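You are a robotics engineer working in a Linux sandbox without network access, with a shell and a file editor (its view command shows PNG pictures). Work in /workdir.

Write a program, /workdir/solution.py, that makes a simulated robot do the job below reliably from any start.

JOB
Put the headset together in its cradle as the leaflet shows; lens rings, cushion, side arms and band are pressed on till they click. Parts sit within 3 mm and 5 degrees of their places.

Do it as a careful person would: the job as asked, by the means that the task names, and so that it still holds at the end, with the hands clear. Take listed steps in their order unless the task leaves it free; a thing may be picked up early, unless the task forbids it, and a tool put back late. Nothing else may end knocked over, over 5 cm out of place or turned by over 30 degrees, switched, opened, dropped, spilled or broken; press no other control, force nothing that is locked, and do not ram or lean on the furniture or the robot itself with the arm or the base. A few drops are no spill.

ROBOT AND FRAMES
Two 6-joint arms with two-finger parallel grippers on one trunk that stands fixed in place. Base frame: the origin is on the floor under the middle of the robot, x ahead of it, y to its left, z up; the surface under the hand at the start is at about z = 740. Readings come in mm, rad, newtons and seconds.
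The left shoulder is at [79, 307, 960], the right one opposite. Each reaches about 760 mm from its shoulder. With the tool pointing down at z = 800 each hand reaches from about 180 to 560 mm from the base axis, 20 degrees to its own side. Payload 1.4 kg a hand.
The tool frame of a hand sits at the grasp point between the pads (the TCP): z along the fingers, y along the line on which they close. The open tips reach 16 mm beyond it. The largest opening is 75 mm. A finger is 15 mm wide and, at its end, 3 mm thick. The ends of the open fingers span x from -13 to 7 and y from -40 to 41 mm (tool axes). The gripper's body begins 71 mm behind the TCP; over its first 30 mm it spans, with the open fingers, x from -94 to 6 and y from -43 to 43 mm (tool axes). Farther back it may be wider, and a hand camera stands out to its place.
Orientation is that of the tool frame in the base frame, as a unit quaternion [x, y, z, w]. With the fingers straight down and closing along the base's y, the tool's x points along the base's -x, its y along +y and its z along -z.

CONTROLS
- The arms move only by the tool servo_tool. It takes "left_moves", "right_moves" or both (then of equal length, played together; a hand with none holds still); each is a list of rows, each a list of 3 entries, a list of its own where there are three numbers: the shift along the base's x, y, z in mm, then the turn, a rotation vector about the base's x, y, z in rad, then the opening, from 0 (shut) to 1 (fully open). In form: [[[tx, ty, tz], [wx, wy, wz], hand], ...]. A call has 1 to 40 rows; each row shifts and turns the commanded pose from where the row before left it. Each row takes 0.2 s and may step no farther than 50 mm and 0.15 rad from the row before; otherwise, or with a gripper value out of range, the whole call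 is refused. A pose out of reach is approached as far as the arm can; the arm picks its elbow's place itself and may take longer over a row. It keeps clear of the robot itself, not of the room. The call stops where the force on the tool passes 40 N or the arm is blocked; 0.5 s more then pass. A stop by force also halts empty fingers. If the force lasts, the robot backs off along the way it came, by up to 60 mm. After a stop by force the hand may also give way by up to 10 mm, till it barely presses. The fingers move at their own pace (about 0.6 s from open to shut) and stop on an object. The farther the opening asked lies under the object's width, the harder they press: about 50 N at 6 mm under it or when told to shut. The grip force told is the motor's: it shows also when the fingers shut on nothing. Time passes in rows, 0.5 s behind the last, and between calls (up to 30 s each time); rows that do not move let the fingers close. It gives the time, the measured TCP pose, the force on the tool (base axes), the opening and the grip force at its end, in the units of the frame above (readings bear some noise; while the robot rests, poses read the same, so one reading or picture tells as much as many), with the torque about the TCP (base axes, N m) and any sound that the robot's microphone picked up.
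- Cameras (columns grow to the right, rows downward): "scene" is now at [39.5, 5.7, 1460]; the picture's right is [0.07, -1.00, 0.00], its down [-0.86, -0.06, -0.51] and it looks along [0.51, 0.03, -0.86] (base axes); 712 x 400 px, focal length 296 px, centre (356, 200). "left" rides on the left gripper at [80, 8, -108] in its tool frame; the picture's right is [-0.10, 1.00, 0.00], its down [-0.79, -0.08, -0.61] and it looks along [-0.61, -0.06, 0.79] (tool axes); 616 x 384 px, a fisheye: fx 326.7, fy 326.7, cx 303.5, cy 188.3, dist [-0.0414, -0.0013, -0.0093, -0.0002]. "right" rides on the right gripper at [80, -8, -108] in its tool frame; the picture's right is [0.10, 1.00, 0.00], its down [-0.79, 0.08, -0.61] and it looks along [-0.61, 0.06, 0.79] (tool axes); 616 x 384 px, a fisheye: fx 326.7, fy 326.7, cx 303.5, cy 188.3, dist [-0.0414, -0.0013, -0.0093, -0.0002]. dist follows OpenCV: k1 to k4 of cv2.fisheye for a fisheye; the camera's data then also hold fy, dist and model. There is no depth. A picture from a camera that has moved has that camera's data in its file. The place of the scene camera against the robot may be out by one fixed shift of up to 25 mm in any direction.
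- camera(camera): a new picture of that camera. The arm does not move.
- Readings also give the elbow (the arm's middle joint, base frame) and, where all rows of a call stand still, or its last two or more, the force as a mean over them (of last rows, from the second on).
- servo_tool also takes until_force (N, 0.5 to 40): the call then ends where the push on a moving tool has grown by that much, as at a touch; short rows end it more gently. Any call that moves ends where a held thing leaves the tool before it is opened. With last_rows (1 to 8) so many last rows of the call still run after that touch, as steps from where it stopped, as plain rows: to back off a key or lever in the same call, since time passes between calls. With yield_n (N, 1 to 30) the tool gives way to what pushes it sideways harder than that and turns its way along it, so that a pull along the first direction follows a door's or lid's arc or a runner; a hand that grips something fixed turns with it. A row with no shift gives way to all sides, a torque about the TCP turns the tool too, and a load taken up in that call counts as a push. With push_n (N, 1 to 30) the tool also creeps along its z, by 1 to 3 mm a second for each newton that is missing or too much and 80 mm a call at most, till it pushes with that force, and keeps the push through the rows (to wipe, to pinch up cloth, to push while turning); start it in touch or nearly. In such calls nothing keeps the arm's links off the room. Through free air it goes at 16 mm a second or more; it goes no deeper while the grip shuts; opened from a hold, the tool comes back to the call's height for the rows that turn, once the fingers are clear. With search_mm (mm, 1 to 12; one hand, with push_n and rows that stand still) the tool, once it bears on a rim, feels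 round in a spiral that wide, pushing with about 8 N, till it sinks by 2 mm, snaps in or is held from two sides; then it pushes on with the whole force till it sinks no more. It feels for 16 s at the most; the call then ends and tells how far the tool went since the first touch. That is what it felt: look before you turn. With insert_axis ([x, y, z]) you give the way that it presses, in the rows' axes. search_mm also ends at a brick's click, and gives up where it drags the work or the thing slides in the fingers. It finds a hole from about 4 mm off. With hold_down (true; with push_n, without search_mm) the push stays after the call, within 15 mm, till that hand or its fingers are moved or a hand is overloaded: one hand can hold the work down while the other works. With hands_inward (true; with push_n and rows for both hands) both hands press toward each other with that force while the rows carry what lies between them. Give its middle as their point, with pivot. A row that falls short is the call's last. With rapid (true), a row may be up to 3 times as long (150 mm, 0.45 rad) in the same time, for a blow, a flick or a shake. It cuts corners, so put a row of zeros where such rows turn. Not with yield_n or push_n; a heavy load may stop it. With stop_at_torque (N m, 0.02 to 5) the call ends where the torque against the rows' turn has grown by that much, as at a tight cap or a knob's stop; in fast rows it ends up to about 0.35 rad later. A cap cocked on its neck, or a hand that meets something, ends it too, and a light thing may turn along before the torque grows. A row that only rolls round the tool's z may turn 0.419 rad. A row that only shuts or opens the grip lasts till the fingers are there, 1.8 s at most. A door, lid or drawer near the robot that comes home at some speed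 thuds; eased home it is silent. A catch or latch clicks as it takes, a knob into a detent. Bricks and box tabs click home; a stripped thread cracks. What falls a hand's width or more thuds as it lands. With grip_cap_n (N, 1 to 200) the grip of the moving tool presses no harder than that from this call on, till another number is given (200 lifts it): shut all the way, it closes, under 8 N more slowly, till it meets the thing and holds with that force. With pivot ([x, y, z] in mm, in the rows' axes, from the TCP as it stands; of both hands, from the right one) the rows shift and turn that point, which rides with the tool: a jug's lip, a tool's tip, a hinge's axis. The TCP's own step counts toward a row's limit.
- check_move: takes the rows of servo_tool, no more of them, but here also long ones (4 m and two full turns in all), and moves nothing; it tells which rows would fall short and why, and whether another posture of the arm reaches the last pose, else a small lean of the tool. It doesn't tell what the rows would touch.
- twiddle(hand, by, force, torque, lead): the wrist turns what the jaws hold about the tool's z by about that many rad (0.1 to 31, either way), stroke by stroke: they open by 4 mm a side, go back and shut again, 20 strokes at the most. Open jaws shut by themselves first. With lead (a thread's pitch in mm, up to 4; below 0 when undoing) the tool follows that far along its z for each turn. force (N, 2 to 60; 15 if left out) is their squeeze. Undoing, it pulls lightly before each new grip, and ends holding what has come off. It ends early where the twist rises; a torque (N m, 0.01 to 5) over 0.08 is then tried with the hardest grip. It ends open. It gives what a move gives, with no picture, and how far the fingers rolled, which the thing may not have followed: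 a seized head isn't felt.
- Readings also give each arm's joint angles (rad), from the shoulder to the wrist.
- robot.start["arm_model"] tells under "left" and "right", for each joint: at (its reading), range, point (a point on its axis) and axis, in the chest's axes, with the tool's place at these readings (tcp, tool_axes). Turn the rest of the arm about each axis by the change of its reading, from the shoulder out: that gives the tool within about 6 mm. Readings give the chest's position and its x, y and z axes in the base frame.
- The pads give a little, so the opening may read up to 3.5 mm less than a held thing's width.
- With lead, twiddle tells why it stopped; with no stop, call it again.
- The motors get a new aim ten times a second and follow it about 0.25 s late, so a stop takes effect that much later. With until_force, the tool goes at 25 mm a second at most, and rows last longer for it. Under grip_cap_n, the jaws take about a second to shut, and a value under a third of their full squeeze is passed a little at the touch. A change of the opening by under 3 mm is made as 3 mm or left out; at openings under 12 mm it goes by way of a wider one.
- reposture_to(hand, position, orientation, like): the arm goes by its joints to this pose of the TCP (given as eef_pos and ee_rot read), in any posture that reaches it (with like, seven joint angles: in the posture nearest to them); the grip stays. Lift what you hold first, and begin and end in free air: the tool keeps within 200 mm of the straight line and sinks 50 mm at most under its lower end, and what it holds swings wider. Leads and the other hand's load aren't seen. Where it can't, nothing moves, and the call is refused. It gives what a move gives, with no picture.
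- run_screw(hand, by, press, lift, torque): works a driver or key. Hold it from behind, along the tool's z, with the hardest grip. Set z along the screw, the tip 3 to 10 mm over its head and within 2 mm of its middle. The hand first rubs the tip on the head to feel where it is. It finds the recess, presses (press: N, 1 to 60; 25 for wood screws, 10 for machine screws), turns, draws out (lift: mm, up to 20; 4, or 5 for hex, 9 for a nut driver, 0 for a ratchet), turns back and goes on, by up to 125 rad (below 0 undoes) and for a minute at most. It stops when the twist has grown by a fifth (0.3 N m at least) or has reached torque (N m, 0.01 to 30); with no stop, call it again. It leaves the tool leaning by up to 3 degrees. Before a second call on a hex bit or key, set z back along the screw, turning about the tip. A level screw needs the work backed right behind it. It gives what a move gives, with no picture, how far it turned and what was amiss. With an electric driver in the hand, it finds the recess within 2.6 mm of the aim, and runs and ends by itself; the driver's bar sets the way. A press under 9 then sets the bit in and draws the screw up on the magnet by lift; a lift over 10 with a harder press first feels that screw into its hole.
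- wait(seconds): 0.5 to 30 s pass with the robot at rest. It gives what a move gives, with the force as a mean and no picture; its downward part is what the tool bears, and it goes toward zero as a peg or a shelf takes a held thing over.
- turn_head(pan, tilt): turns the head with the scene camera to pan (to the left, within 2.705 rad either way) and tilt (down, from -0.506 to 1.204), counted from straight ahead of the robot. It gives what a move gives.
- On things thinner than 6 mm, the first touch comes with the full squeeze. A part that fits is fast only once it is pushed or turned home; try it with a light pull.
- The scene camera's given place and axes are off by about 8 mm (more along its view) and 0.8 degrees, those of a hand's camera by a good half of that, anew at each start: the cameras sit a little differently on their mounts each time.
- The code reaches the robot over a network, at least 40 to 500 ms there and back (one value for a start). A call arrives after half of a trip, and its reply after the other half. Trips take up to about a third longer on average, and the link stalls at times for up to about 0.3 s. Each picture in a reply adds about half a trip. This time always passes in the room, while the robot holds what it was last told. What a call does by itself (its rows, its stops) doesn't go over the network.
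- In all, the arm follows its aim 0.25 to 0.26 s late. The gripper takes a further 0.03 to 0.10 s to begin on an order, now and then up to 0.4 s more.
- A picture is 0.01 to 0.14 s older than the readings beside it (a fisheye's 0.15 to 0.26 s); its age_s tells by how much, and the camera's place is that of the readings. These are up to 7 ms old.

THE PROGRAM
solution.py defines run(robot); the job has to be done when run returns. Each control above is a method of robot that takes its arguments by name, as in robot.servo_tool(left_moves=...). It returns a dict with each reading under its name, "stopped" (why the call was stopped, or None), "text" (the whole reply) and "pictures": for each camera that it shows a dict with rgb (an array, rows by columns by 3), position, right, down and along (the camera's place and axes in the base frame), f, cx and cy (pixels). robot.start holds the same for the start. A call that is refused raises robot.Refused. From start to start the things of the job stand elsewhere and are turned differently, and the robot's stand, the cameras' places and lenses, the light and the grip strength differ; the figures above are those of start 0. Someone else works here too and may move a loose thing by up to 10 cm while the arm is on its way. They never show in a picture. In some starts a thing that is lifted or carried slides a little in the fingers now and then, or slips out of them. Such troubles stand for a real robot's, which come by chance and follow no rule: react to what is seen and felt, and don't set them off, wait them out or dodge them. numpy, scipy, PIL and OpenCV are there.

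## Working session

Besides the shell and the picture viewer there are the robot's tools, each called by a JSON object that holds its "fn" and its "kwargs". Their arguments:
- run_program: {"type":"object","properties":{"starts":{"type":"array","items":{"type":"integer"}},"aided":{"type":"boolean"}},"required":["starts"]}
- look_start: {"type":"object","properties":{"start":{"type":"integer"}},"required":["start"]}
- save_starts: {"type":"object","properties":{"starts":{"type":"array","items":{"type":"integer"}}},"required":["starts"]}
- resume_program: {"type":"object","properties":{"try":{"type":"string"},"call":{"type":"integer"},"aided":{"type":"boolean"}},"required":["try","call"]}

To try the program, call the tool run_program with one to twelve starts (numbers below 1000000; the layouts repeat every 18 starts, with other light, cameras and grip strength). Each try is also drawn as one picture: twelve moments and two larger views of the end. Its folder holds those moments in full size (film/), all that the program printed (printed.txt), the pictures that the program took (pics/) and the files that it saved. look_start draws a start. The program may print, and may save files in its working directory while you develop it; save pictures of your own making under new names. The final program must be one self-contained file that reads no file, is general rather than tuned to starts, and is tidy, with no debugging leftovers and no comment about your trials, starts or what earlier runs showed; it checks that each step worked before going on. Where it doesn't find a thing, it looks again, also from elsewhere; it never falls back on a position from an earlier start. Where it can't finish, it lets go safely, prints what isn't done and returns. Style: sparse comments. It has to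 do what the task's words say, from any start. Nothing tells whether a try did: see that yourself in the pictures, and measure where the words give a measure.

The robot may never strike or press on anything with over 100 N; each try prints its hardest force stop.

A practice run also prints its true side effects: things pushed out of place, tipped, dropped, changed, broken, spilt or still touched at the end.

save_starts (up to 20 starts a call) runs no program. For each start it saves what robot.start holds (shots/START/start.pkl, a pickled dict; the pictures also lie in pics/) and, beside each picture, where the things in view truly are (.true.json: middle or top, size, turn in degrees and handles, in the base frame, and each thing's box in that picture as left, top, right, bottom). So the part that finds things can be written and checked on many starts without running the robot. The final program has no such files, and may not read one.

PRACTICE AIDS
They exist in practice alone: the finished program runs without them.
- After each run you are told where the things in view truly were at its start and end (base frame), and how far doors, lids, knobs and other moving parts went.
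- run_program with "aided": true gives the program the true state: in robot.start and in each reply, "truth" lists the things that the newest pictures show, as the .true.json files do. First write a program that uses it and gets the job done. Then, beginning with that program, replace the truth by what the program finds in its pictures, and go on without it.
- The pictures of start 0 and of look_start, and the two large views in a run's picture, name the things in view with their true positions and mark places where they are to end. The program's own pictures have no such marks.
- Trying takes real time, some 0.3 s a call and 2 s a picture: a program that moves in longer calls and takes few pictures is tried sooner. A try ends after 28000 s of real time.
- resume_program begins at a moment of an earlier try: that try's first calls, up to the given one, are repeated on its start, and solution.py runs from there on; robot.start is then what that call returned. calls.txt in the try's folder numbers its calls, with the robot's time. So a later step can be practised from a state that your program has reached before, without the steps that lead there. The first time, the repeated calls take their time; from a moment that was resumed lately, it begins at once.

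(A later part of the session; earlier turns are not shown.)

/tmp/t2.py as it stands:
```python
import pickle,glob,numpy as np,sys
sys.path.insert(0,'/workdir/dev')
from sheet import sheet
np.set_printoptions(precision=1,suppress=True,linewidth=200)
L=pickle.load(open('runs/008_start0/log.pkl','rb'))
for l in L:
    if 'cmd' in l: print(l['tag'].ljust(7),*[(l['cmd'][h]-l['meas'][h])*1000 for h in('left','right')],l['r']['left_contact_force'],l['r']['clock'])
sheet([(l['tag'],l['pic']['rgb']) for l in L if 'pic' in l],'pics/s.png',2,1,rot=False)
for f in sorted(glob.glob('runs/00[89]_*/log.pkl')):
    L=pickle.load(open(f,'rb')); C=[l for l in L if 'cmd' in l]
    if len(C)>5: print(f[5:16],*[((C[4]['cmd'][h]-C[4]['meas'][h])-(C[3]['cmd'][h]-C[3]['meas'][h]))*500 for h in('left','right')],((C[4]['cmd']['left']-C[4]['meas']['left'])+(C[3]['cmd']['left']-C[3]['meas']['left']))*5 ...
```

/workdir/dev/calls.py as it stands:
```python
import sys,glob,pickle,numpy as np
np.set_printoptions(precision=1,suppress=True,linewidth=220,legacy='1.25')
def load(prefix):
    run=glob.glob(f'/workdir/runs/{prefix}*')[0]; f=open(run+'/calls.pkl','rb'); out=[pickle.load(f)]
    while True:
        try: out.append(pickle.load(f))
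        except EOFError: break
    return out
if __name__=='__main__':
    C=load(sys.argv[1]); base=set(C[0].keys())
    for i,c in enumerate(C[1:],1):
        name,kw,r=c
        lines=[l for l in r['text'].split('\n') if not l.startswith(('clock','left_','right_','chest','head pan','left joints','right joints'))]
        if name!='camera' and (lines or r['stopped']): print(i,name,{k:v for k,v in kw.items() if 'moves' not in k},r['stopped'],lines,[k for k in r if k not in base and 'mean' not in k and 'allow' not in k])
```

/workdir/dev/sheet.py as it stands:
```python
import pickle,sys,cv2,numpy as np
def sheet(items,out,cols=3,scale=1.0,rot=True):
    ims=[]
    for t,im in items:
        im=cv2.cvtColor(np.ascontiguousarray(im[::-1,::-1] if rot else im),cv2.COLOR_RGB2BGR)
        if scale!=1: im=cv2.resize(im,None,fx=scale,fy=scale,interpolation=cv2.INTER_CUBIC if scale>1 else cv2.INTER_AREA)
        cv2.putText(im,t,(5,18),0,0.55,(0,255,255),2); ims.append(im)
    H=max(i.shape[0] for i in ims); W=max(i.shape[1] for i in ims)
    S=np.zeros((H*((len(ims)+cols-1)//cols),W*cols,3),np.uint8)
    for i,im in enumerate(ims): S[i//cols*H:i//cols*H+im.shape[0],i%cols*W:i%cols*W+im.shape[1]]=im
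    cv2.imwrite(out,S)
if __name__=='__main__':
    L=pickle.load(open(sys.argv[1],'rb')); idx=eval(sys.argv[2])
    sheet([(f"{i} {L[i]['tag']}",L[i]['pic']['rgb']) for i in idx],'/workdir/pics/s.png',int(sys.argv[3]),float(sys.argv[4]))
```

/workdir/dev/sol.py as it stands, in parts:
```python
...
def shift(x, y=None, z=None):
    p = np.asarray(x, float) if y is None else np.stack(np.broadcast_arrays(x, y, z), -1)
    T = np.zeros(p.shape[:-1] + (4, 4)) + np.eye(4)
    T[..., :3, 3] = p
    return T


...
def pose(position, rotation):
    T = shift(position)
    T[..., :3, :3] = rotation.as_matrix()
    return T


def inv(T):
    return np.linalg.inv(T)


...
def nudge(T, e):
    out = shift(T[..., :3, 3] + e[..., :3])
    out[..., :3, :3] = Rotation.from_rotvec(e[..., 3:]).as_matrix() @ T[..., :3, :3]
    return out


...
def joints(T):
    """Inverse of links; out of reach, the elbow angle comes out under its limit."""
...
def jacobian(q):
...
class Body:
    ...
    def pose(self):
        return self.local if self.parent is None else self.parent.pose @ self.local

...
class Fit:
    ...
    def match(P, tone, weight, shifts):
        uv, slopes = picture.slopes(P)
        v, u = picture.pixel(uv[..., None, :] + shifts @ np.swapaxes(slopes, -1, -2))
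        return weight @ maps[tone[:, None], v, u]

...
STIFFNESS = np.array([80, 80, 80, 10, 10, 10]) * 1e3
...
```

```bash
cd /workdir && cat src/b_shapes.py; cat build.py; cat dev/runner.py; cat dev/sm.py; cat nv
```

```text
from a_base import *
#CUT

# ---------------------------------------------------------------- shapes

# Each paint: its typical colour and the broad tone it belongs to.
TONES = ['table', 'white', 'dark', 'wood', 'orange', 'blue', 'other']
PAINTS = dict(table=((100, 160, 160), 'table'), white=((205, 208, 220), 'white'), face=((55, 55, 62), 'dark'),
              barrel=((80, 84, 98), 'dark'), lens=((35, 60, 105), 'other'), wood=((185, 155, 110), 'wood'),
              black=((28, 28, 33), 'dark'), orange=((205, 115, 45), 'orange'), blue=((30, 100, 175), 'blue'),
              foam=((85, 88, 100), 'dark'), grey=((110, 115, 125), 'other'), steel=((90, 95, 100), 'other'),
              paper=((210, 210, 212), 'white'))
PAINT_RGB = np.array([rgb for rgb, _ in PAINTS.values()], float)
PAINT_TONE = np.array([TONES.index(tone) for _, tone in PAINTS.values()])


def loft(loops, paint, tube=False):
    """A solid through counter-clockwise loops. Several paints go to the bands in turn, then to the two caps."""
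    V = np.array(loops, float)
    m, n = V.shape[:2]
    V = V.reshape(-1, 3)
    bands = m if tube else m - 1
    paints = paint.split() if ' ' in paint else [paint] * (bands + 2)
    faces = []
    for i in range(bands):
        for j in range(n):
            a, b, c, d = i * n + j, i * n + (j + 1) % n, (i + 1) % m * n + (j + 1) % n, (i + 1) % m * n + j
            faces += [(a, b, c, paints[i]), (a, c, d, paints[i])]
    if not tube:
        V = np.vstack([V, V[:n].mean(0), V[-n:].mean(0)])
        for j in range(n):
            faces += [(m * n, (j + 1) % n, j, paints[-2]),
                      (m * n + 1, (m - 1) * n + j, (m - 1) * n + (j + 1) % n, paints[-1])]
    return V, np.array([f[:3] for f in faces]), np.array([list(PAINTS).index(f[3]) for f in faces])


def level(loop, z, middle=(0, 0)):
    return np.c_[loop + middle, np.full(len(loop), z)]


def oblong(a, b, r=0., n=3):
    corners = np.array([(1, -1), (1, 1), (-1, 1), (-1, -1)])
    if not r:
        return corners * [a, b]
    t = (np.arange(-1, 3)[:, None] + np.linspace(0, 1, n)) * np.pi / 2
    return (corners[:, None] * [a - r, b - r] + r * np.stack([np.cos(t), np.sin(t)], -1)).reshape(-1, 2)


def grow(loop, d):
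    e = unit(np.roll(loop, -1, 0) - loop)
    n = np.c_[e[:, 1], -e[:, 0]]
    m = np.roll(n, 1, 0)
    return loop + d * (n + m) / (1 + (n * m).sum(1))[:, None]


def brick(a, b, z0, z1, paint, middle=(0, 0)):
    return loft([level(oblong(a, b), z, middle) for z in (z0, z1)], paint)


def lathe(profile, paint, middle=(0, 0), tube=False, n=32):
    t = np.arange(n) * 2 * np.pi / n
    return loft([level(r * np.c_[np.cos(t), np.sin(t)], z, middle) for r, z in profile], paint, tube)


def pillow(a, b, z0, z1, r, paint):
    t = np.radians([-90, -60, -30, 0, 0, 30, 60, 90])
    heights = np.repeat([z0 + r, z1 - r], 4) + r * np.sin(t)
    return loft([level(oblong(a - r + c, b - r + c, c + 0.01, 4), z) for c, z in zip(r * np.cos(t), heights)], paint)


def goggle(a, b, r, mouth, apex, depth):
    return np.vstack([oblong(a, b, r, 7), [(-mouth, -b), (-apex, -depth), (apex, -depth), (mouth, -b)]])


RIM = goggle(81, 45, 27.9, 23, 4.75, 22.1)
FACE, LENS, PIN, SOCKET, PLUG, TONGUE = 54.0, (32.0, 10.0), 66.0, 94.1, 24.6, 94.8


def rim(profile, paint):
    return loft([level(grow(RIM, d), z) for d, z in profile], paint, True)


def eyelets(h, paint):
    return [lathe([(8, 0), (8, h), (2.9, h), (2.9, 0)], f'{paint} {paint} black {paint}', (x, 0), True, 16)
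            for x in (-PIN, PIN)]


def visor_solids():
    face = goggle(80, 43.9, 26.9, 23.5, 5.5, 20.9)
    solids = [loft([level(grow(face, 2.53), 16.5), level(grow(face, 2.53), FACE), level(face, FACE + 0.05)],
                   'white white white face')]
    for s in (-1, 1):
        outer, hole, at = oblong(8, 14.05), oblong(4, 10), (s * SOCKET, 0)
        solids += [lathe([(19.5, FACE), (19.5, 61.6), (17.9, 63.2), (16, 63.2)], 'face barrel barrel face lens',
                         (s * LENS[0], LENS[1])),
                   lathe([(2.4, FACE), (2.4, 72), (1, 75)], 'steel', (s * PIN, 0), n=8),
                   loft([level(outer, 22.1, at), level(outer, 54.3, at), level(hole, 54.3, at), level(hole, 25, at)],
                        'white white steel white steel'),
                   brick(3, 11, 22.1, 51, 'white', (s * 84, 0))]
    return solids


def side_arm_solids():
    body, tongue = oblong(4.4, 12.07, 2.7), oblong(2.36, 7.07)
    end = grow(body, -1.2)
    return [brick(3.5, 9, 0, PLUG, 'black'),
            loft([level(end, PLUG), level(body, PLUG + 1.5), level(body, TONGUE - 1.5), level(end, TONGUE)], 'white'),
            loft([level(tongue, TONGUE), level(tongue, 121), level(grow(tongue, -0.7), 123)], 'grey')]


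def band_solids():
    t = np.linspace(0, np.pi, 25)
    arch = np.c_[94.4 * np.sign(np.cos(t)) * np.abs(np.cos(t)) ** 1.036, 32.4 + 56.3 * np.abs(np.sin(t)) ** 1.036]
    arch = np.vstack([[94.4, 27], arch, [-94.4, 27]])
    along = unit(np.gradient(arch, axis=0))
    strap = [[(x + a * dz, b, z - a * dx) for a, b in oblong(2.1, 11.2)] for (x, z), (dx, dz) in zip(arch, along)]
    return [loft(strap, 'white'), pillow(36.3, 21.3, 82.65, 108.5, 7.1, 'white'),
            pillow(39.6, 23.45, 69.3, 81.9, 4.35, 'foam')] + \
        [brick(6.6, 11.06, 0, 30, 'white', (x, 0)) for x in (-94.4, 94.4)]


def moved(solid, T):
    V, F, paints = solid
    return apply(T, V), F if np.linalg.det(T) > 0 else F[:, ::-1], paints


# Sections of a finger: z, back edge, inner face, outer face.
FINGER = np.array([(-62.5, -87, 14.4, 24.1), (-49.2, -64.6, 3.8, 23.5), (-11.3, -27.8, 0.65, 7.6), (15.3, -5.6, 0, 2.8)])
MIRROR = np.diag([1., -1, 1, 1])


def hand_solids(width, sign):
    finger = loft([[(6.6, inner, z), (6.6, outer, z), (back, inner + 2.5, z), (back, inner, z)]
                   for z, back, inner, outer in FINGER], 'face')
    finger = moved(finger, shift(0, width / 2, 0))
    return [finger, moved(finger, MIRROR), brick(9, 30, -72, -63, 'face', (-1.4, sign * (width / 2 - 5))),
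            brick(45, 45, -150, -66, 'face', (-48, 0))]


class Mesh:
    """Triangles, with points spaced along all edges that can show in a picture."""

    def __init__(self, solids, step=2.5):
        offsets = np.cumsum([0] + [len(V) for V, _, _ in solids])
        self.V = np.vstack([V for V, _, _ in solids])
        self.F = np.vstack([F + k for (_, F, _), k in zip(solids, offsets)])
        self.paint = np.concatenate([paints for _, _, paints in solids])
        self.first = np.cumsum([0] + [len(F) for _, F, _ in solids])
        corners = self.V[self.F]
        self.N = unit(np.cross(corners[:, 1] - corners[:, 0], corners[:, 2] - corners[:, 0]))
        side = {(a, b): i for i, f in enumerate(self.F.tolist()) for a, b in zip(f, f[1:] + f[:1])}
        a, b, i, j = np.array([(a, b, i, side[b, a]) for (a, b), i in side.items() if a < b]).T
        bend, seam = (self.N[i] * self.N[j]).sum(1), self.paint[i] != self.paint[j]
        count = np.maximum(1, np.rint(norm(self.V[a] - self.V[b]) / step)).astype(int) * ((bend < 0.9995) | seam)
        t = np.concatenate([(np.arange(n) + 0.5) / n for n in count if n])[:, None]
        a, b, self.left, self.right, self.sharp = (np.repeat(x, count) for x in (a, b, i, j, (bend < 0.5) | seam))
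        self.P, self.D = self.V[a] * (1 - t) + self.V[b] * t, unit(self.V[b] - self.V[a])
        self.middle = (self.V.min(0) + self.V.max(0)) / 2


def box(a, b, z0, z1, r=0., middle=(0, 0), T=np.eye(4)):
    return T @ shift(*middle, (z0 + z1) / 2), (a, b, (z1 - z0) / 2, r)


class Kind:
    """A sort of thing: its look, the boxes that hold it, its chief tone and in how many turns it looks the same."""

    def __init__(self, name, solids, boxes, tone, turns, step=2.5):
        self.name, self.solids, self.boxes, self.tone, self.turns = name, solids, boxes, tone, turns
        self.mesh = Mesh(solids, step)
        self.alike = turn('z', np.arange(turns) * 2 * np.pi / turns)


LEAN = shift(0, -96.5, 0) @ turn('x', -0.49)
VISOR = Kind('visor', visor_solids(),
             [box(83, 47, 0, FACE, 29), box(102, 14, 0, FACE)] + [box(3, 3, FACE, 75.5, 3, (x, 0)) for x in (-PIN, PIN)],
             'white', 1)
CRADLE = Kind('cradle', [brick(114.9, 69.8, 0.3, 11.7, 'wood')] +
              [brick(10.4, 5.7, 11.7, 31, 'face', (x, y)) for x in (-40, 40) for y in (-53.7, 53.7)],
              [box(115, 70, 0, 12), box(51, 60, 0, 31)], 'wood', 1)
FULL_CRADLE = Kind('cradle', CRADLE.solids + VISOR.solids, [], 'wood', 1)
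RING = Kind('lens ring', [lathe([(23.4, 0), (23.4, 14.2), (20, 14.2), (20, 0)], 'blue blue lens blue', tube=True, n=40)],
            [box(23.5, 23.5, 0, 15, 23.5)], 'blue', 24)
SPACER = Kind('spacer', [rim([(0, 0), (0, 11.8), (-7.1, 11.8), (-7.1, 0)], 'orange')] + eyelets(11.2, 'orange'),
              [box(81, 45, 0, 12, 28)], 'orange', 1)
CUSHION = Kind('cushion', [rim([(0.1, 0), (0.1, 7.7), (-7.3, 7.7), (-7.3, 0)], 'black'),
                           rim([(0.1, 7.7), (0.6, 10), (0.6, 23.7), (-3.95, 27.8), (-4.15, 27.8), (-8.7, 23.7),
                                (-8.7, 10), (-7.3, 7.7)], 'foam')] + eyelets(7.3, 'black'),
               [box(82, 46, 0, 28, 28)], 'dark', 1)
SIDE_ARM = Kind('side arm', side_arm_solids(), [box(4.5, 12, 0, 123)], 'white', 2)
BAND = Kind('band', band_solids(),
            [box(40, 24, 69, 109), box(68, 11, 68, 88)] + [box(17, 11, 0, 73, 0, (x, 0)) for x in (-84, 84)], 'white', 2)
BLOCK = Kind('slotted block', [brick(45, 30, 0, 24, 'wood')], [box(45, 30, 0, 24)], 'wood', 2)
SLOTS = [shift(x, 0, 6) for x in (-22.5, 22.5)]
FULL_BLOCK = Kind('slotted block', BLOCK.solids + [moved(s, T) for T in SLOTS for s in SIDE_ARM.solids], [], 'wood', 2)
REST = Kind('band rest', [brick(108, 30, 0, 8, 'wood')], [box(108, 30, 0, 22)], 'wood', 2, 5)
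LEAFLET = Kind('leaflet', [moved(brick(210, 1, 0, 300, 'paper'), LEAN)],
               [box(215, 20, -10, 305, 0, (0, 15), LEAN), box(215, 80, 0, 20, 0, (0, 15))], 'white', 1, 8)


class Body:
    """Something with a pose, which may ride on another body."""

    def __init__(self, kind, local, parent=None):
        self.kind, self.mesh, self.local, self.parent = kind, kind and kind.mesh, local, parent

    @property
    def pose(self):
        return self.local if self.parent is None else self.parent.pose @ self.local

    @pose.setter
    def pose(self, T):
        self.local = T if self.parent is None else inv(self.parent.pose) @ T

    @property
    def middle(self):
        return apply(self.pose, self.mesh.middle)

    def ride(self, parent):
        T = self.pose
        self.parent = parent
        self.pose = T

    def chain(self):
        return [self] + (self.parent.chain() if self.parent else [])
import sys
parts=['a_base','b_shapes','c_vision','d_arm','e_plan','f_job']
def source():
    out=''
    for p in parts:
        s=open(f'/workdir/src/{p}.py').read()
        out+='\n'+s.split('#CUT\n')[1] if '#CUT' in s else s
    return out
if __name__=='__main__': open('/workdir/dev/sol.py','w').write(source())
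import os,sys,pickle,time,traceback,io,shutil
os.environ.setdefault('OMP_NUM_THREADS','1')
import numpy as np,cv2
import sol
from sol import *
np.set_printoptions(precision=1,suppress=True,linewidth=220,legacy='1.25')
class Rec:
    def __init__(s,robot,n0=0): s.robot=robot; s.start=robot.start; s.Refused=robot.Refused; s.log=[]; s.n=n0; s.truth=None; s.f=open('calls.pkl','wb'); pickle.dump(robot.start,s.f)
    def __getattr__(s,name):
        def call(**kw):
            s.n+=1
            r=getattr(s.robot,name)(**kw); pickle.dump((name,kw,{k:v for k,v in r.items() if k!='pictures'}),s.f); s.f.flush()
            if r.get('truth'): s.truth=r['truth']
            return r
        return call
KINDS={k:v for k,v in vars(sol).items() if isinstance(v,Kind)}
_init=Picture.__init__
def _pinit(s,data,eye): _init(s,data,eye); s.data=data
Picture.__init__=_pinit
Picture.__getstate__=lambda s:(s.data,s.eye)
Picture.__setstate__=lambda s,st:_pinit(s,*st)
class P(pickle.Pickler):
    def persistent_id(s,o):
        if isinstance(o,Rec): return 'robot'
        if isinstance(o,(Kind,Mesh)):
            for k,v in KINDS.items():
                if o is v: return k
                if o is v.mesh: return k+'.mesh'
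def load(path,robot=None):
    class U(pickle.Unpickler):
        def persistent_load(s,i): return robot if i=='robot' else KINDS[i[:-5]].mesh if i.endswith('.mesh') else KINDS[i]
    return U(open(path,'rb')).load()
STATE=dict(rec=None,log=None,t0=time.time(),quiet=True,n=0)
def now(): return STATE['rec'].n if STATE['rec'] else STATE['n']
def note(*a):
    line=f"[{now()}] "+' '.join(f'{x:.2f}' if isinstance(x,float) else str(x) for x in a)
    print(line,file=STATE['log'],flush=True)
def overlay(p,outlines,s=2):
    im=cv2.resize((255*(np.clip(p.image,0,255)/255.)**0.8).astype(np.uint8),None,fx=s,fy=s,interpolation=cv2.INTER_CUBIC)
    for o in outlines:
        if o.picture is p and len(o.points):
            uv=p.project(apply(o.body.pose,o.points)); off,w=o.measure(uv,2)
            for u,ok in zip(uv,(np.abs(off)<1)&(w>0.25)): cv2.circle(im,tuple(((u+.5)*s-.5).round().astype(int)),1,(0,255,0) if ok else (255,0,0),-1)
    return im if p.k is None else im[::-1,::-1]
def seen(self,pictures,outlines):
    os.makedirs('ov',exist_ok=True)
    for i,p in enumerate(pictures): cv2.imwrite(f"ov/{now():03d}_{i}.jpg",np.ascontiguousarray(overlay(p,outlines)[...,::-1]),[1,85])
def checkpoint(self,tag):
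    os.makedirs('ck',exist_ok=True); P(open(f"ck/{now():03d}.pkl",'wb')).dump(self); note('== checkpoint',tag,f"{time.time()-STATE['t0']:.0f}s real, {time.process_time():.0f}s cpu")
def dumped(name):
    inner=getattr(Bench,name)
    def outer(self,*a,**k):
        if STATE['rec']:
            os.makedirs('st',exist_ok=True); P(open(f"st/{now():03d}.pkl",'wb')).dump((self,name,a,k))
        return inner(self,*a,**k)
    setattr(Bench,name,outer)
dumped('study')
sol.note=note; Bench.seen=seen; Job.checkpoint=checkpoint
def main(robot,resume=None,then=None):
    rec=STATE['rec']=Rec(robot,int(resume[-7:-4]) if resume else 0); STATE['log']=open('notes.txt','w'); shutil.copy(sol.__file__,'sol_used.py')
    try:
        if resume: then(load(resume,rec))
        else: sol.run(rec)
    except Exception:
        note(traceback.format_exc()); print(traceback.format_exc()[-400:])
    note('end',f"{time.time()-STATE['t0']:.0f}s real, {time.process_time():.0f}s cpu")
# sm.py RUNPREFIX : one line per step
import sys,glob,re
for d in sorted(glob.glob(f'/workdir/runs/{sys.argv[1]}*'),key=lambda d:int(re.findall(r'start(\d+)',d)[0])):
    out=[]
    for l in open(d+'/notes.txt'):
        m=re.match(r'\[(\d+)\] +(.*)',l)
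        if not m: 
            if 'Error' in l: out.append(l.strip()[:80])
            continue
        n,t=m.groups()
        if k:=re.match(r'(lens|spac|cush|side|band)[a-z ]* (l|r)(?:eft|ight) (\S+) (\d+) (\S+) (direct)?',t): out.append(f"|{n} {k[1][:2]}{k[2].upper()}{k[4]}{'' if float(k[5])==0 else 'k'}{'' if k[6] else '~'}")
        elif t.startswith('heard'): out.append(t[6:].replace('snap','s'))
        elif t.startswith('-- again'): out.append('a')
        elif t.startswith('TROUBLE'): out.append(f'<{n} {t[8:]}>')
        elif t.startswith('!!'): out.append('!'+('f' if 'force' in t else 'b' if 'blocked' in t else 'r' if 'reach' in t else 'd'))
        elif k:=re.match(r'refound .*\[(.*)\]',t):
            v=[float(x) for x in k[1].split()]
            if (v[0]**2+v[1]**2)**.5>22: out.append(f'moved{(v[0]**2+v[1]**2)**.5:.0f}')
        elif k:=re.match(r'seen .*\[(.*)\]$',t):
            v=[abs(float(x)) for x in k[1].split()]
            if max(v[:3])>7 or max(v[3:])>7: out.append(f'slid{max(v[:3]):.0f}mm/{max(v[3:]):.0f}d@{n}')
        elif t.startswith('end'): out.append(f'END{n}')
    print(d.split('start')[1]+':',' '.join(out))
#!/bin/bash
W=${W:-150} /workdir/nt $1 ${2:-0} "${3:-settle|find|study|lifted|at grasp|checkpoint}" | sed -e 's/(\([01]\.[0-9][0-9]\)[0-9]*,/(\1/' -e 's/\. / /g' -e 's/\.\]/]/g' -e 's/\.00//g'
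```

```bash
cd /workdir && cat dev/t2.py; cat dev/ed.py; python3 dev/sm.py 020; ./nv 020_start3 200 | tail -40
```

```text
import sys; sys.path.insert(0,'/workdir/dev')
from calls import load
from sol import *
C=load(sys.argv[1]); side=sys.argv[2]; a,b=int(sys.argv[3]),int(sys.argv[4])
def P(r): return pose(r[side+'_eef_pos'],Rotation.from_quat(r[side+'_ee_rot']))
T=P(C[0])
for i,(name,kw,r) in enumerate(C[1:],1):
    if side+'_moves' not in kw: continue
    for t,w,h in kw[side+'_moves']: T=nudge(T,np.r_[t,w])
    e=gap(P(r),T)/[1,1,1,DEG,DEG,DEG]
    if a<=i<=b: print(i,len(kw[side+'_moves']),e,np.array(r[side+'_eef_pos']),r[side+'_contact_force'],r[side+'_width'],(r['stopped'] or '')[:70], 'reach' if 'out of reach' in r['text'] else '')
    if r['stopped'] or 'out of reach' in r['text']: T=P(r)
def edit(p,*pairs):
    p='/workdir/src/'+p+'.py'; s=open(p).read()
    for a,b in pairs:
        assert s.count(a)==1,(p,a,s.count(a))
        s=s.replace(a,b)
    open(p,'w').write(s)
0: moved243 |31 leR9 s |56 leR11 <64 the fingers missed the lens ring> moved49 |66 leR2 a a a a a a a a <245 the lens ring would not go on> |257 leL11 s |284 spL3 slid17mm/23d@295 |322 cuL16~ |338 cuL3 s |367 siR23 s |401 siR22 s |430 baR90k s END463
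3: |24 leL11 s |52 leL9 s |77 spL1 |112 cuL0 s |140 siL62 s |177 siR62 s |206 baR100 <206 no free way for the right arm> |208 baR26k s END241
8: |24 leR12 s |54 leL11 s |80 spL102 |114 cuL5 !b <143 the cushion did not click> |146 cuR29 !b <176 the cushion did not click> |179 cuL5 <189 the fingers missed the cushion> |192 cuR29 !b !b <224 the cushion did not click> |227 cuL2 s |257 siL26 !b !b slid7mm/3d@286 a <305 the side arm could not be made out in the hand> slid15mm/8d@314 |338 siR23 a a s |402 siL24 <428 the side arm could not be made out in the hand> <447 the side arm could not be made out in the hand> moved109 moved240 moved117 <486 the side arm was not found> moved107 moved25 <520 the side arm was not found> moved127 moved197 moved46 moved218 <556 the side arm was not found> moved311 moved305 moved423 <594 the side arm was not found> moved349 moved92 <628 the side arm was not found> moved97 <633 no way to take the side arm> moved42 <666 the side arm was not found> END667
9: |24 leL11 s |53 leR14 s |81 spL24 |114 cuL0 a s |154 siL61 s |193 siR63 s |229 baR28 s END265
10: moved52 |24 leL11 s |52 leL11 s |80 spL2 |112 cuL21~ |130 cuL1 s |160 siR24~ a a |212 siL24 s |245 siR63 s !b !r |280 baR28 a s END344
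11: |24 leL5 s |50 leL9 s |75 spL0 |107 cuL1 s |135 siL59 s |170 siR26 a s |213 baR21~ |233 baR28 s END267
12: |24 leR12 s |50 leL9 s |78 spL26 |110 cuL25 s |139 siL26 s |171 siL26 s |203 baR27 s END238
13: |24 leL13 s |57 leL12 s |83 spL142 |115 cuL72~ |135 cuL5 !b <164 the cushion did not click> |167 cuL6 !b !b <195 the cushion did not click> |198 cuR31 !b !b <233 the cushion did not click> |236 cuL6 !b !b <269 the cushion did not click> |272 cuR31 !b !b !b <303 the cushion did not click> |306 cuL3 s |333 siR25~ !b !b a !b !b slid13mm/10d@363 !b !b a !b !b |399 siL26 s |439 siR25 s !b |476 baR97 <488 the fingers missed the band> |490 baR99k a a a a a !b a a a <653 the band would not go on> |665 baR52 <678 the fingers missed the band> <678 no free way for the right arm> <678 no free way for the right arm> <678 no free way for the right arm> <678 no free way for the right arm> END678
14: |24 leL13 s |49 leL13 s |77 spL5 |111 cuL5 !b !b <140 the cushion did not click> |143 cuR31 !b !b !r <175 the cushion did not click> |178 cuL6 !b !b <210 the cushion did not click> |213 cuR31 !b !b !r <244 the cushion did not click> |247 cuL6 !b s !b |279 siR25~ !b slid13mm/10d@306 a !b !b slid14mm/10d@311 !b !b a !b !b slid15mm/10d@328 <334 the side arm has turned too far in the fingers> <335 no place to leave the side arm> !r <338 the left arm was stopped on its way> |340 siR25 slid11mm/1d@356 s moved103 <381 no way to take the side arm> <383 no way to take the side arm> <385 no way to take the side arm> <387 no way to take the side arm> <391 no way to take the side arm> <395 no way to take the side arm> <397 no way to take the side arm> END398
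15: |24 leL4 <27 the lens ring is no longer where it was> |29 leL4 s moved94 |60 leL7 s |89 spL24 |122 cuL24 s |155 siL23 s |189 siR63 s |220 baR27 s END253
16: |24 leR12 s |52 leL9 s |79 spL1 |110 cuL1 s |139 siR27 <167 the side arm could not be made out in the hand> |197 siR23 s |229 siL23 s |263 baR26 s END292
17: |24 leL9 s |51 leR13 s |82 spL16 |113 cuL0 s |144 siL23 s |174 siR62 a a s |235 baR27 s END267
[200] seen [-0.5 -0.7 1.6 -0.4 0.1 0.6] 0.93/89 0.79/53 blur 0.82 [0.1 0.1 -0.1 -0.2 0.1 -0 ]
[200] lean 0 21 [-0.5 -0.7 1.6 -0.4 0.1 0.6] [-4.3, -1.3, 0.8]
[200] lean 0 0.50 [-0.5 -0.7 1.6 -0.4 0.1 0.6] [-4.3, -1.3, 0.8]
[201] heard snap
[202] opened [-0.2 0.1 -0.5 0 0.1 0.1]
[206] refound band [-2.9 -0.9 -1.7]
[206] band right 8.83 100 0 direct
[206] TROUBLE no free way for the right arm
[208] refound band [0.2 -0.5 0.6]
[208] band right 9.20 26 0.24 direct
[211] close 0.78 75.18
[216] width 41.60 42.60 [-0.8 0.1 -0.6 -0 -0.2 0.2]
[218] lookouts 36 [12 10 0 26] [13.7 14.5 14.6 14.6]
[219] watching [245.3 140 120.8]
[221] seen [-1.8 0.8 42.5 -1.2 0.1 -0.1] 0.84/91 0.78/201 blur 1.64 [-4 -0.3 6.2 0.1 0.3 -0.2]
[226] seen [-1.3 -0.3 31.1 -0.4 0.3 -0 ] 0.85/91 0.85/198 blur 1.45 [-0.1 0.1 0.3 -0.1 0.1 0 ]
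[228] before [0.1 -0.5 31.4 -0.1 0 -0.1]
[232] seen [0.6 -2.6 25 -0.2 -0.5 -0 ] 0.84/91 0.85/205 blur 1.69 [-0.1 0 0.1 0 -0.1 0 ]
[232] lean 18.27 2 [0.6 -2.6 25 -0.2 -0.5 -0 ] [-3.7, -1.6, -2.2]
[233] lean 7.33 2 [-0.5 0.7 12.3 -1.3 -0 -0.4] [0.5, 0.4, -0.3]
[236] seen [0.5 -2 1.1 -0.4 0 -0.1] 0.84/89 0.77/207 blur 2.25 [0.1 0 -0 -0 0 -0 ]
[236] lean 0 21 [0.5 -2 1.1 -0.4 0 -0.1] [-0.7, -0.2, -1.0]
[236] lean 0 0.50 [0.5 -2 1.1 -0.4 0 -0.1] [-0.7, -0.2, -1.0]
[237] heard snap
[238] opened [0.1 -0.6 -0.8 -0.2 -0.1 0 ]
[241] end 905s real, 89s cpu
```

```bash
cd /workdir && cat > dev/t6.py <<'E'
import sys,re,glob; sys.path.insert(0,'/workdir/dev')
from calls import load
from sol import *
np.set_printoptions(precision=2,suppress=True,linewidth=200)
data=defaultdict(list)
for d in sorted(glob.glob('/workdir/runs/0[12][90]_start*')):
    run=d.split('/')[-1]
    C=load(run); takes=[]; kind=None
    for l in open(d+'/notes.txt'):
        if k:=re.match(r'\[(\d+)\] (lens|spac|cush|side|band)[a-z ]* (left|right)',l): kind,side=k[2],k[3]
        if k:=re.match(r'\[(\d+)\] +width',l): takes.append((int(k[1]),kind,side))
    for side in ('left','right'):
        sign=1 if side=='left' else -1
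        sh=shift(np.add(C[0]['chest position'],[*C[0]['arm_model'][side]['point'][0][:2],0]))
        def P(r): return pose(r[side+'_eef_pos'],Rotation.from_quat(r[side+'_ee_rot']))
        T=P(C[0])
        for i,(name,kw,r) in enumerate(C[1:],1):
            if side+'_moves' not in kw: continue
            for t,w,h in kw[side+'_moves']: T=nudge(T,np.r_[t,w])
            if r['stopped'] or 'out of reach' in r['text']: break
            q=joints(inv(sh)@P(r)); c=joints(inv(sh)@T)
            k=[kind for n,kind,s in takes if s==side and n<i<=n+2]
            if k and r[side+'_width']<48:
                data[k[0]].append((c-q,jacobian(q)[2]/STIFFNESS,P(r)[2,3]-T[2,3],run,i))
            elif r[side+'_width']>70: data['none'].append((c-q,jacobian(q)[2]/STIFFNESS,P(r)[2,3]-T[2,3],run,i))
for k,v in data.items():
    e=np.array([x[0] for x in v]); a=np.array([x[1] for x in v])
    w=(e*a).sum(1)/(a*a).sum(1)
    print(k,len(v),'weight',np.percentile(w,[10,50,90]),'by joint',np.array([np.median(e[:,j]/a[:,j]) for j in (1,2,3)]),'dz',np.percentile([x[2] for x in v],[10,50,90]))
for x in data['band']: print(x[3],x[4],x[0]*1000,x[1]*1000,round(x[2],1))
E
python3 dev/t6.py
```

```text
none 538 weight [-0.52  0.36  1.8 ] by joint [-0.77  0.01  0.87] dz [-3.58  0.63  4.91]
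spac 38 weight [-1.42  0.78  3.3 ] by joint [-0.74  2.45 -0.13] dz [-9.55 -0.7   4.84]
cush 56 weight [-0.65  1.14  3.3 ] by joint [0.93 2.18 1.56] dz [-10.98  -4.71   4.17]
lens 80 weight [-0.45  0.44  1.53] by joint [ 0.43  2.31 -0.19] dz [-11.81  -1.96   4.02]
side 48 weight [-0.14  0.31  1.2 ] by joint [ 1.59  2.03 -0.12] dz [-13.45  -7.23   2.95]
band 18 weight [0.5  1.07 1.65] by joint [0.74 4.07 0.4 ] dz [-16.32  -7.92  -3.2 ]
020_start0 439 [ -6.12 -21.6  -11.17  -2.93   6.18  -0.66] [ -0.    -6.9   -4.12 -20.42  -1.46   4.41] -16.2
020_start0 440 [ -4.73   0.99 -12.18  -2.27   3.42   3.02] [ 0.   -5.73 -3.58 -9.68  0.99  4.44] -3.4
020_start11 222 [  2.69  -6.65 -34.67  17.41   1.26   4.02] [ 0.   -5.29 -3.1   0.01  2.74 -0.14] -11.6
020_start11 223 [  3.04  12.77 -27.58  -6.15  -6.12   1.76] [-0.   -4.98 -3.4  -3.26 -1.78  0.15] -2.8
020_start11 241 [  0.71 -13.64 -18.59  -5.13  -1.51   0.06] [ -0.    -4.78  -3.44 -14.39  -5.93   0.09] -11.3
020_start11 242 [ -0.3   27.55 -55.45  -2.97  19.88  11.72] [  0.    -7.64  -5.08 -15.44   5.15  -0.22] -7.1
020_start12 213 [  1.44 -20.56 -19.18   4.47  10.33  -0.13] [-0.   -6.18 -3.79 -7.66 10.79  0.09] -16.9
020_start12 214 [  1.51  12.78 -30.52  -3.26  11.24  -1.66] [  0.    -6.82  -4.7  -12.36   7.66   0.19] -5.8
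020_start15 228 [  0.31 -14.39 -14.94 -26.21  -4.52   3.33] [  0.    -5.87  -4.32 -16.02  -4.78  -0.19] -16.6
020_start15 229 [  0.45  21.93 -34.26 -21.76  20.92   8.11] [  0.    -7.57  -4.93 -14.51   6.09   0.07] -4.7
020_start16 271 [ -0.81 -24.18  -9.59   6.98   7.    16.43] [-0.   -5.26 -3.34 -4.4  12.13 -0.22] -13.3
020_start16 272 [ -4.28  -3.85   1.69 -14.11  12.91  11.46] [  0.    -6.7   -4.44 -10.53   8.42  -0.16] -4.0
020_start17 244 [ -4.65 -15.27 -16.99  -0.05  12.21   1.11] [ -0.    -3.91  -3.64 -17.02   3.93   0.11] -10.3
020_start17 245 [  1.73  17.87 -28.98  -5.02  22.8    9.84] [  0.    -6.75  -4.54 -11.09   8.61   0.06] -3.4
020_start3 217 [  0.74 -26.45  -8.11   1.33   3.27   3.85] [-0.   -6.27 -3.45 -2.7  11.71  0.44] -15.9
020_start3 218 [  2.93   8.18 -12.56 -14.99   2.22   3.74] [  0.    -6.79  -4.46 -10.73   7.83  -0.  ] -1.8
020_start9 240 [ -5.26  -3.92  -4.33 -31.69  -2.11   1.29] [  0.    -4.34  -3.32 -19.12  -2.78  -0.13] -8.7
020_start9 241 [  0.03   6.5  -14.   -25.82  14.89   3.86] [  0.    -7.56  -5.02 -14.99   5.29  -0.31] -6.4
```

```bash
cd /workdir && ./nv 022_start14 400 'find|study' | head -50; python3 dev/t2.py 022_start14 right 280 310
```

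```text
[400] settle [-0.2 1.1 -2.6] [2.6 1.8 3.7 0.8 -7.3 2.6]
[401] settle [0.2 0.3 -0.7] [3 2.1 5.4 -2.4 -7.1 5.2]
[401] at grasp [-0.2 -0.3 0.7 0.3 0.2 -0.3] [0.4, -0.4, 2.2]
[402] width 8.10 8.80 [0 0.7 0.8 0.3 0.1 -0.1]
[402] lean 0 21 [0.3 0.3 1.5 0.1 0.1 -1.6] [0.1, -0.1, 2.1]
[402] lean 0 0.50 [0.3 0.3 1.5 0.1 0.1 -1.6] [0.1, -0.1, 2.1]
[403] heard snap
[404] opened [0.1 -0.3 0.1 -0.2 -0.1 0 ]
[405] == checkpoint next 1074s real, 95s cpu
[408] refound band [7.6 0.1 -0 ]
[408] band right 6.90 55 0 direct
[411] close 0.82 156.47
[411] settle [-3.8 -0.2 -4.6] [-0.1 5.8 -2.4 -1.7 0.9 -0.8]
[412] settle [-0.2 -0.1 0 ] [-0.1 6.3 -3.3 -2.7 2.4 2.4]
[413] settle [7.5 1.9 -0.9] [0 9.3 -8 -1.6 3.1 1.4]
[414] settle [0.6 0.1 -1.3] [0.4 11.7 -10.3 -1.8 2.2 0.5]
[414] at grasp [-0.6 -0.2 1.3 -0.1 -0 0.1] [-4.1, 0.8, 3.8]
[415] width 38.40 39 [-0.5 -0.7 0.1 0.1 -0 0.1]
[416] binds 14.19 [1.5, -1.2, -3.5]
[417] == checkpoint held 1111s real, 100s cpu
[418] lookouts 0 [] []
[419] seen [0.6 -9.2 23.8 -3.5 1.2 -0.8] 0.79/126 blur 2.01 [0.8 0.1 0.5 -0.5 0.3 0 ]
[419] settle [-0.6 9.2 20.2] [3.4 -6.5 -0.9 -6.3 0.3 -9.8]
[420] settle [-0.1 7.8 18.2] [5.3 -15.7 -1.1 -11.3 4.3 -18.2]
[421] settle [2.9 -1.7 4.3] [3.1 -16.6 -1.1 -16.4 4.7 -18.2]
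[422] settle [1.1 -1.4 -2.7] [2.2 -14.6 -2.7 -14 4.7 -18.2]
[423] settle [0.8 -0.4 0.4] [2.1 -13.8 -3.6 -15.3 4.7 -18.2]
[424] seen [-2.7 2.4 35 -0.1 0.1 0.2] 0.80/127 blur 1.74 [-0 0 0.1 -0 -0.1 0 ]
[424] settle [2.7 -2.4 -2.5] [2.1 -13.8 -3.6 -15.3 4.7 -18.2]
[425] settle [1.2 -3.2 -1.8] [0.8 -13.3 -3.6 -12.7 2.2 -18.2]
[426] settle [2 -1 1.9] [-0.5 -13.3 -3.6 -16.6 2.4 -18.2]
[427] settle [0.9 -1.8 -1.7] [-1.9 -13.3 -3.6 -14.1 2.4 -18.2]
[428] settle [1.1 -1.8 -1.1] [-3.2 -13.3 -3.6 -12.8 2.4 -18.2]
[428] before [-1.1 1.8 33.6 0.2 -0.1 0.2]
[431] seen [1.3 0.3 20.3 -0.2 -0.2 -0.1] 0.81/128 blur 1.85 [-0 0 0.2 -0.1 0 -0 ]
[431] lean 13.65 2 [1.3 0.3 20.3 -0.2 -0.2 -0.1] [-2.2, -1.4, -0.1]
[432] lean 0.25 2 [-1.9 -0.5 5.6 -1 1.2 0.6] [-0.2, -0.3, 1.0]
[434] seen [0.5 0.3 1.4 0 -0.1 0.2] 0.78/122 blur 1.49 [0.1 -0.1 -0.4 0.3 0.1 0.1]
[434] lean 0 21 [0.5 0.3 1.4 0 -0.1 0.2] [-3.4, -1.7, 1.3]
[434] lean 0 0.50 [0.5 0.3 1.4 0 -0.1 0.2] [-3.4, -1.7, 1.3]
[435] heard snap
[436] opened [-0.8 0.1 -0.3 0.3 -0.4 0.5]
[438] end 1172s real, 102s cpu
286 20 [ 2.9  0.2 -3.3 -0.1  0.4  1.1] [ 599.6 -407.6  887.5] [-3.3, 0.4, 1.3] 74.7  
288 37 [ 3.1 -1.4 -8.6  0.2 -0.  -0. ] [ 622.  -416.3  845.4] [-2.5, 1.0, 1.8] 56.7  
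289 1 [ 3.2 -1.4 -8.6  0.3  0.  -0.2] [ 621.9 -416.3  845.4] [-2.3, 0.3, 2.3] 56.7  
291 1 [-0.5 -1.3 -7.7  0.4  0.  -0.1] [ 618.6 -416.7  841.4] [2.1, -1.7, -1.0] 56.7  
292 7 [ 4.4 -0.4 -7.4  0.  -0.2  0.1] [ 663.1 -402.3  843.2] [-3.0, 1.4, 2.3] 56.7  
293 1 [ 4.3 -0.2 -7.6  0.7  0.   0.1] [ 669.9 -400.5  843.6] [-4.1, 0.8, 3.8] 56.7  
294 1 [ 4.   0.1 -5.8  0.5 -0.  -0. ] [ 670.2 -400.8  841.8] [-3.3, 0.3, 2.0] 38.4  
295 7 [ 5.4 -1.7 17.7 -0.6 -2.8  0.3] [ 667.1 -400.2  857.1] [1.5, -1.2, -3.5] 38.4  
296 15 [ 3.1 -0.6  6.5 -0.3 -2.   0.5] [ 671.8 -402.3  873.2] [1.8, -0.3, -1.5] 38.4  
297 24 [-1.9  2.4  6.3  1.5 -1.9  0.5] [589.   68.7 993.2] [0.7, 0.0, 0.1] 38.4  
299 3 [-2.4  5.8 34.   4.2 -3.7  1.7] [588.8  68.8 994.4] [2.1, -0.1, -3.2] 38.4  
300 3 [ 0.   0.  26.6  3.5 -3.7  0.9] [ 584.1   74.9 1008.8] [2.7, 0.6, -1.7] 38.4  
301 2 [ 3.1 -2.5  2.9  1.1 -1.7  0.2] [ 584.6   72.6 1007.9] [-0.4, -0.4, 0.1] 38.4  
302 1 [ 4.1 -0.8  9.   1.5 -2.   0.1] [ 585.9   72.2 1004.5] [-3.0, -2.4, -1.6] 38.4  
304 1 [ 4.4 -2.3  7.2  1.6 -2.   0.2] [ 586.6   72.  1003.3] [-0.5, -0.4, -0.5] 38.4  
305 1 [ 4.9 -5.  13.4  1.7 -2.4 -0.4] [587.   71.4 999.8] [0.6, 0.8, -0.3] 38.4  
306 1 [ 5.2 -5.  14.   2.  -2.4 -0.1] [ 586.7   71.5 1003.3] [-2.1, -2.6, -1.0] 38.4  
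307 1 [ 5.7 -5.4 10.9  1.4 -1.9 -0.2] [ 586.9   71.4 1002.7] [-1.9, -1.4, 0.9] 38.4  
308 6 [ 4.  -3.1  7.   1.6 -2.2  0.1] [588.3  70.3 992.1] [-1.1, 0.1, -0.5] 38.4  
309 14 [ 3.4 -2.7  9.   1.6 -2.   0. ] [588.9  69.9 990.1] [-2.2, -1.4, -0.1] 38.4  
```

```bash
cd /workdir && grep -E '^\[419\]' runs/022_start14/notes.txt; cat > dev/t7.py <<'E'
import sys,re,glob,numpy as np
from collections import defaultdict
np.set_printoptions(precision=1,suppress=True,linewidth=200)
data=defaultdict(list)
for d in sorted(sum([glob.glob(f'/workdir/runs/{p}*') for p in sys.argv[1:]],[])):
    first=False
    for l in open(d+'/notes.txt'):
        if k:=re.match(r'\[(\d+)\] (lens|spac|cush|side|band)[a-z ]* (left|right)',l): kind=k[2]; first=True
        if 'TROUBLE' in l: first=False
        if first and (k:=re.match(r'\[(\d+)\] +seen \[(.*?)\]',l)):
            data[kind].append([float(x) for x in k[2].split()]); first=False
for k,v in data.items():
    v=np.array(v); print(k,len(v),'height',np.sort(v[:,2])[[0,1,2,len(v)//2,-2,-1]],'aside',np.sort(np.hypot(v[:,0],v[:,1]))[[len(v)//2,-3,-2,-1]])
E
python3 dev/t7.py 019 020 022
```

```text
[419]   study {'visor': '0.54/39', 'spacer': '1.00/31', 'cushio': '0.76/274', 'band': '0.79/126', 'side a': '0.91/65', 'lens r': '0.97/66'} [-0.3  0.  -4.8 -0.7  0.3 -0.4]
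[419]    seen [ 0.6 -9.2 23.8 -3.5  1.2 -0.8] 0.79/126 blur 2.01 [ 0.8  0.1  0.5 -0.5  0.3  0. ]
[419]      settle [-0.6  9.2 20.2] [ 3.4 -6.5 -0.9 -6.3  0.3 -9.8]
lens 41 height [28.1 28.2 29.3 32.7 36.8 37.2] aside [2.2 5.4 6.5 6.9]
spac 20 height [23.8 36.2 36.6 38.3 41.8 43.4] aside [2.5 3.3 5.2 5.8]
cush 31 height [19.9 21.3 21.5 25.5 29.4 30.1] aside [ 2.9  5.6 10.4 17.3]
side 38 height [45.8 59.2 59.8 68.5 72.6 76.5] aside [ 2.6 16.6 16.8 33.7]
band 13 height [23.8 34.2 35.5 38.6 42.5 61.4] aside [ 4.9 10.6 23.4 32.9]
```

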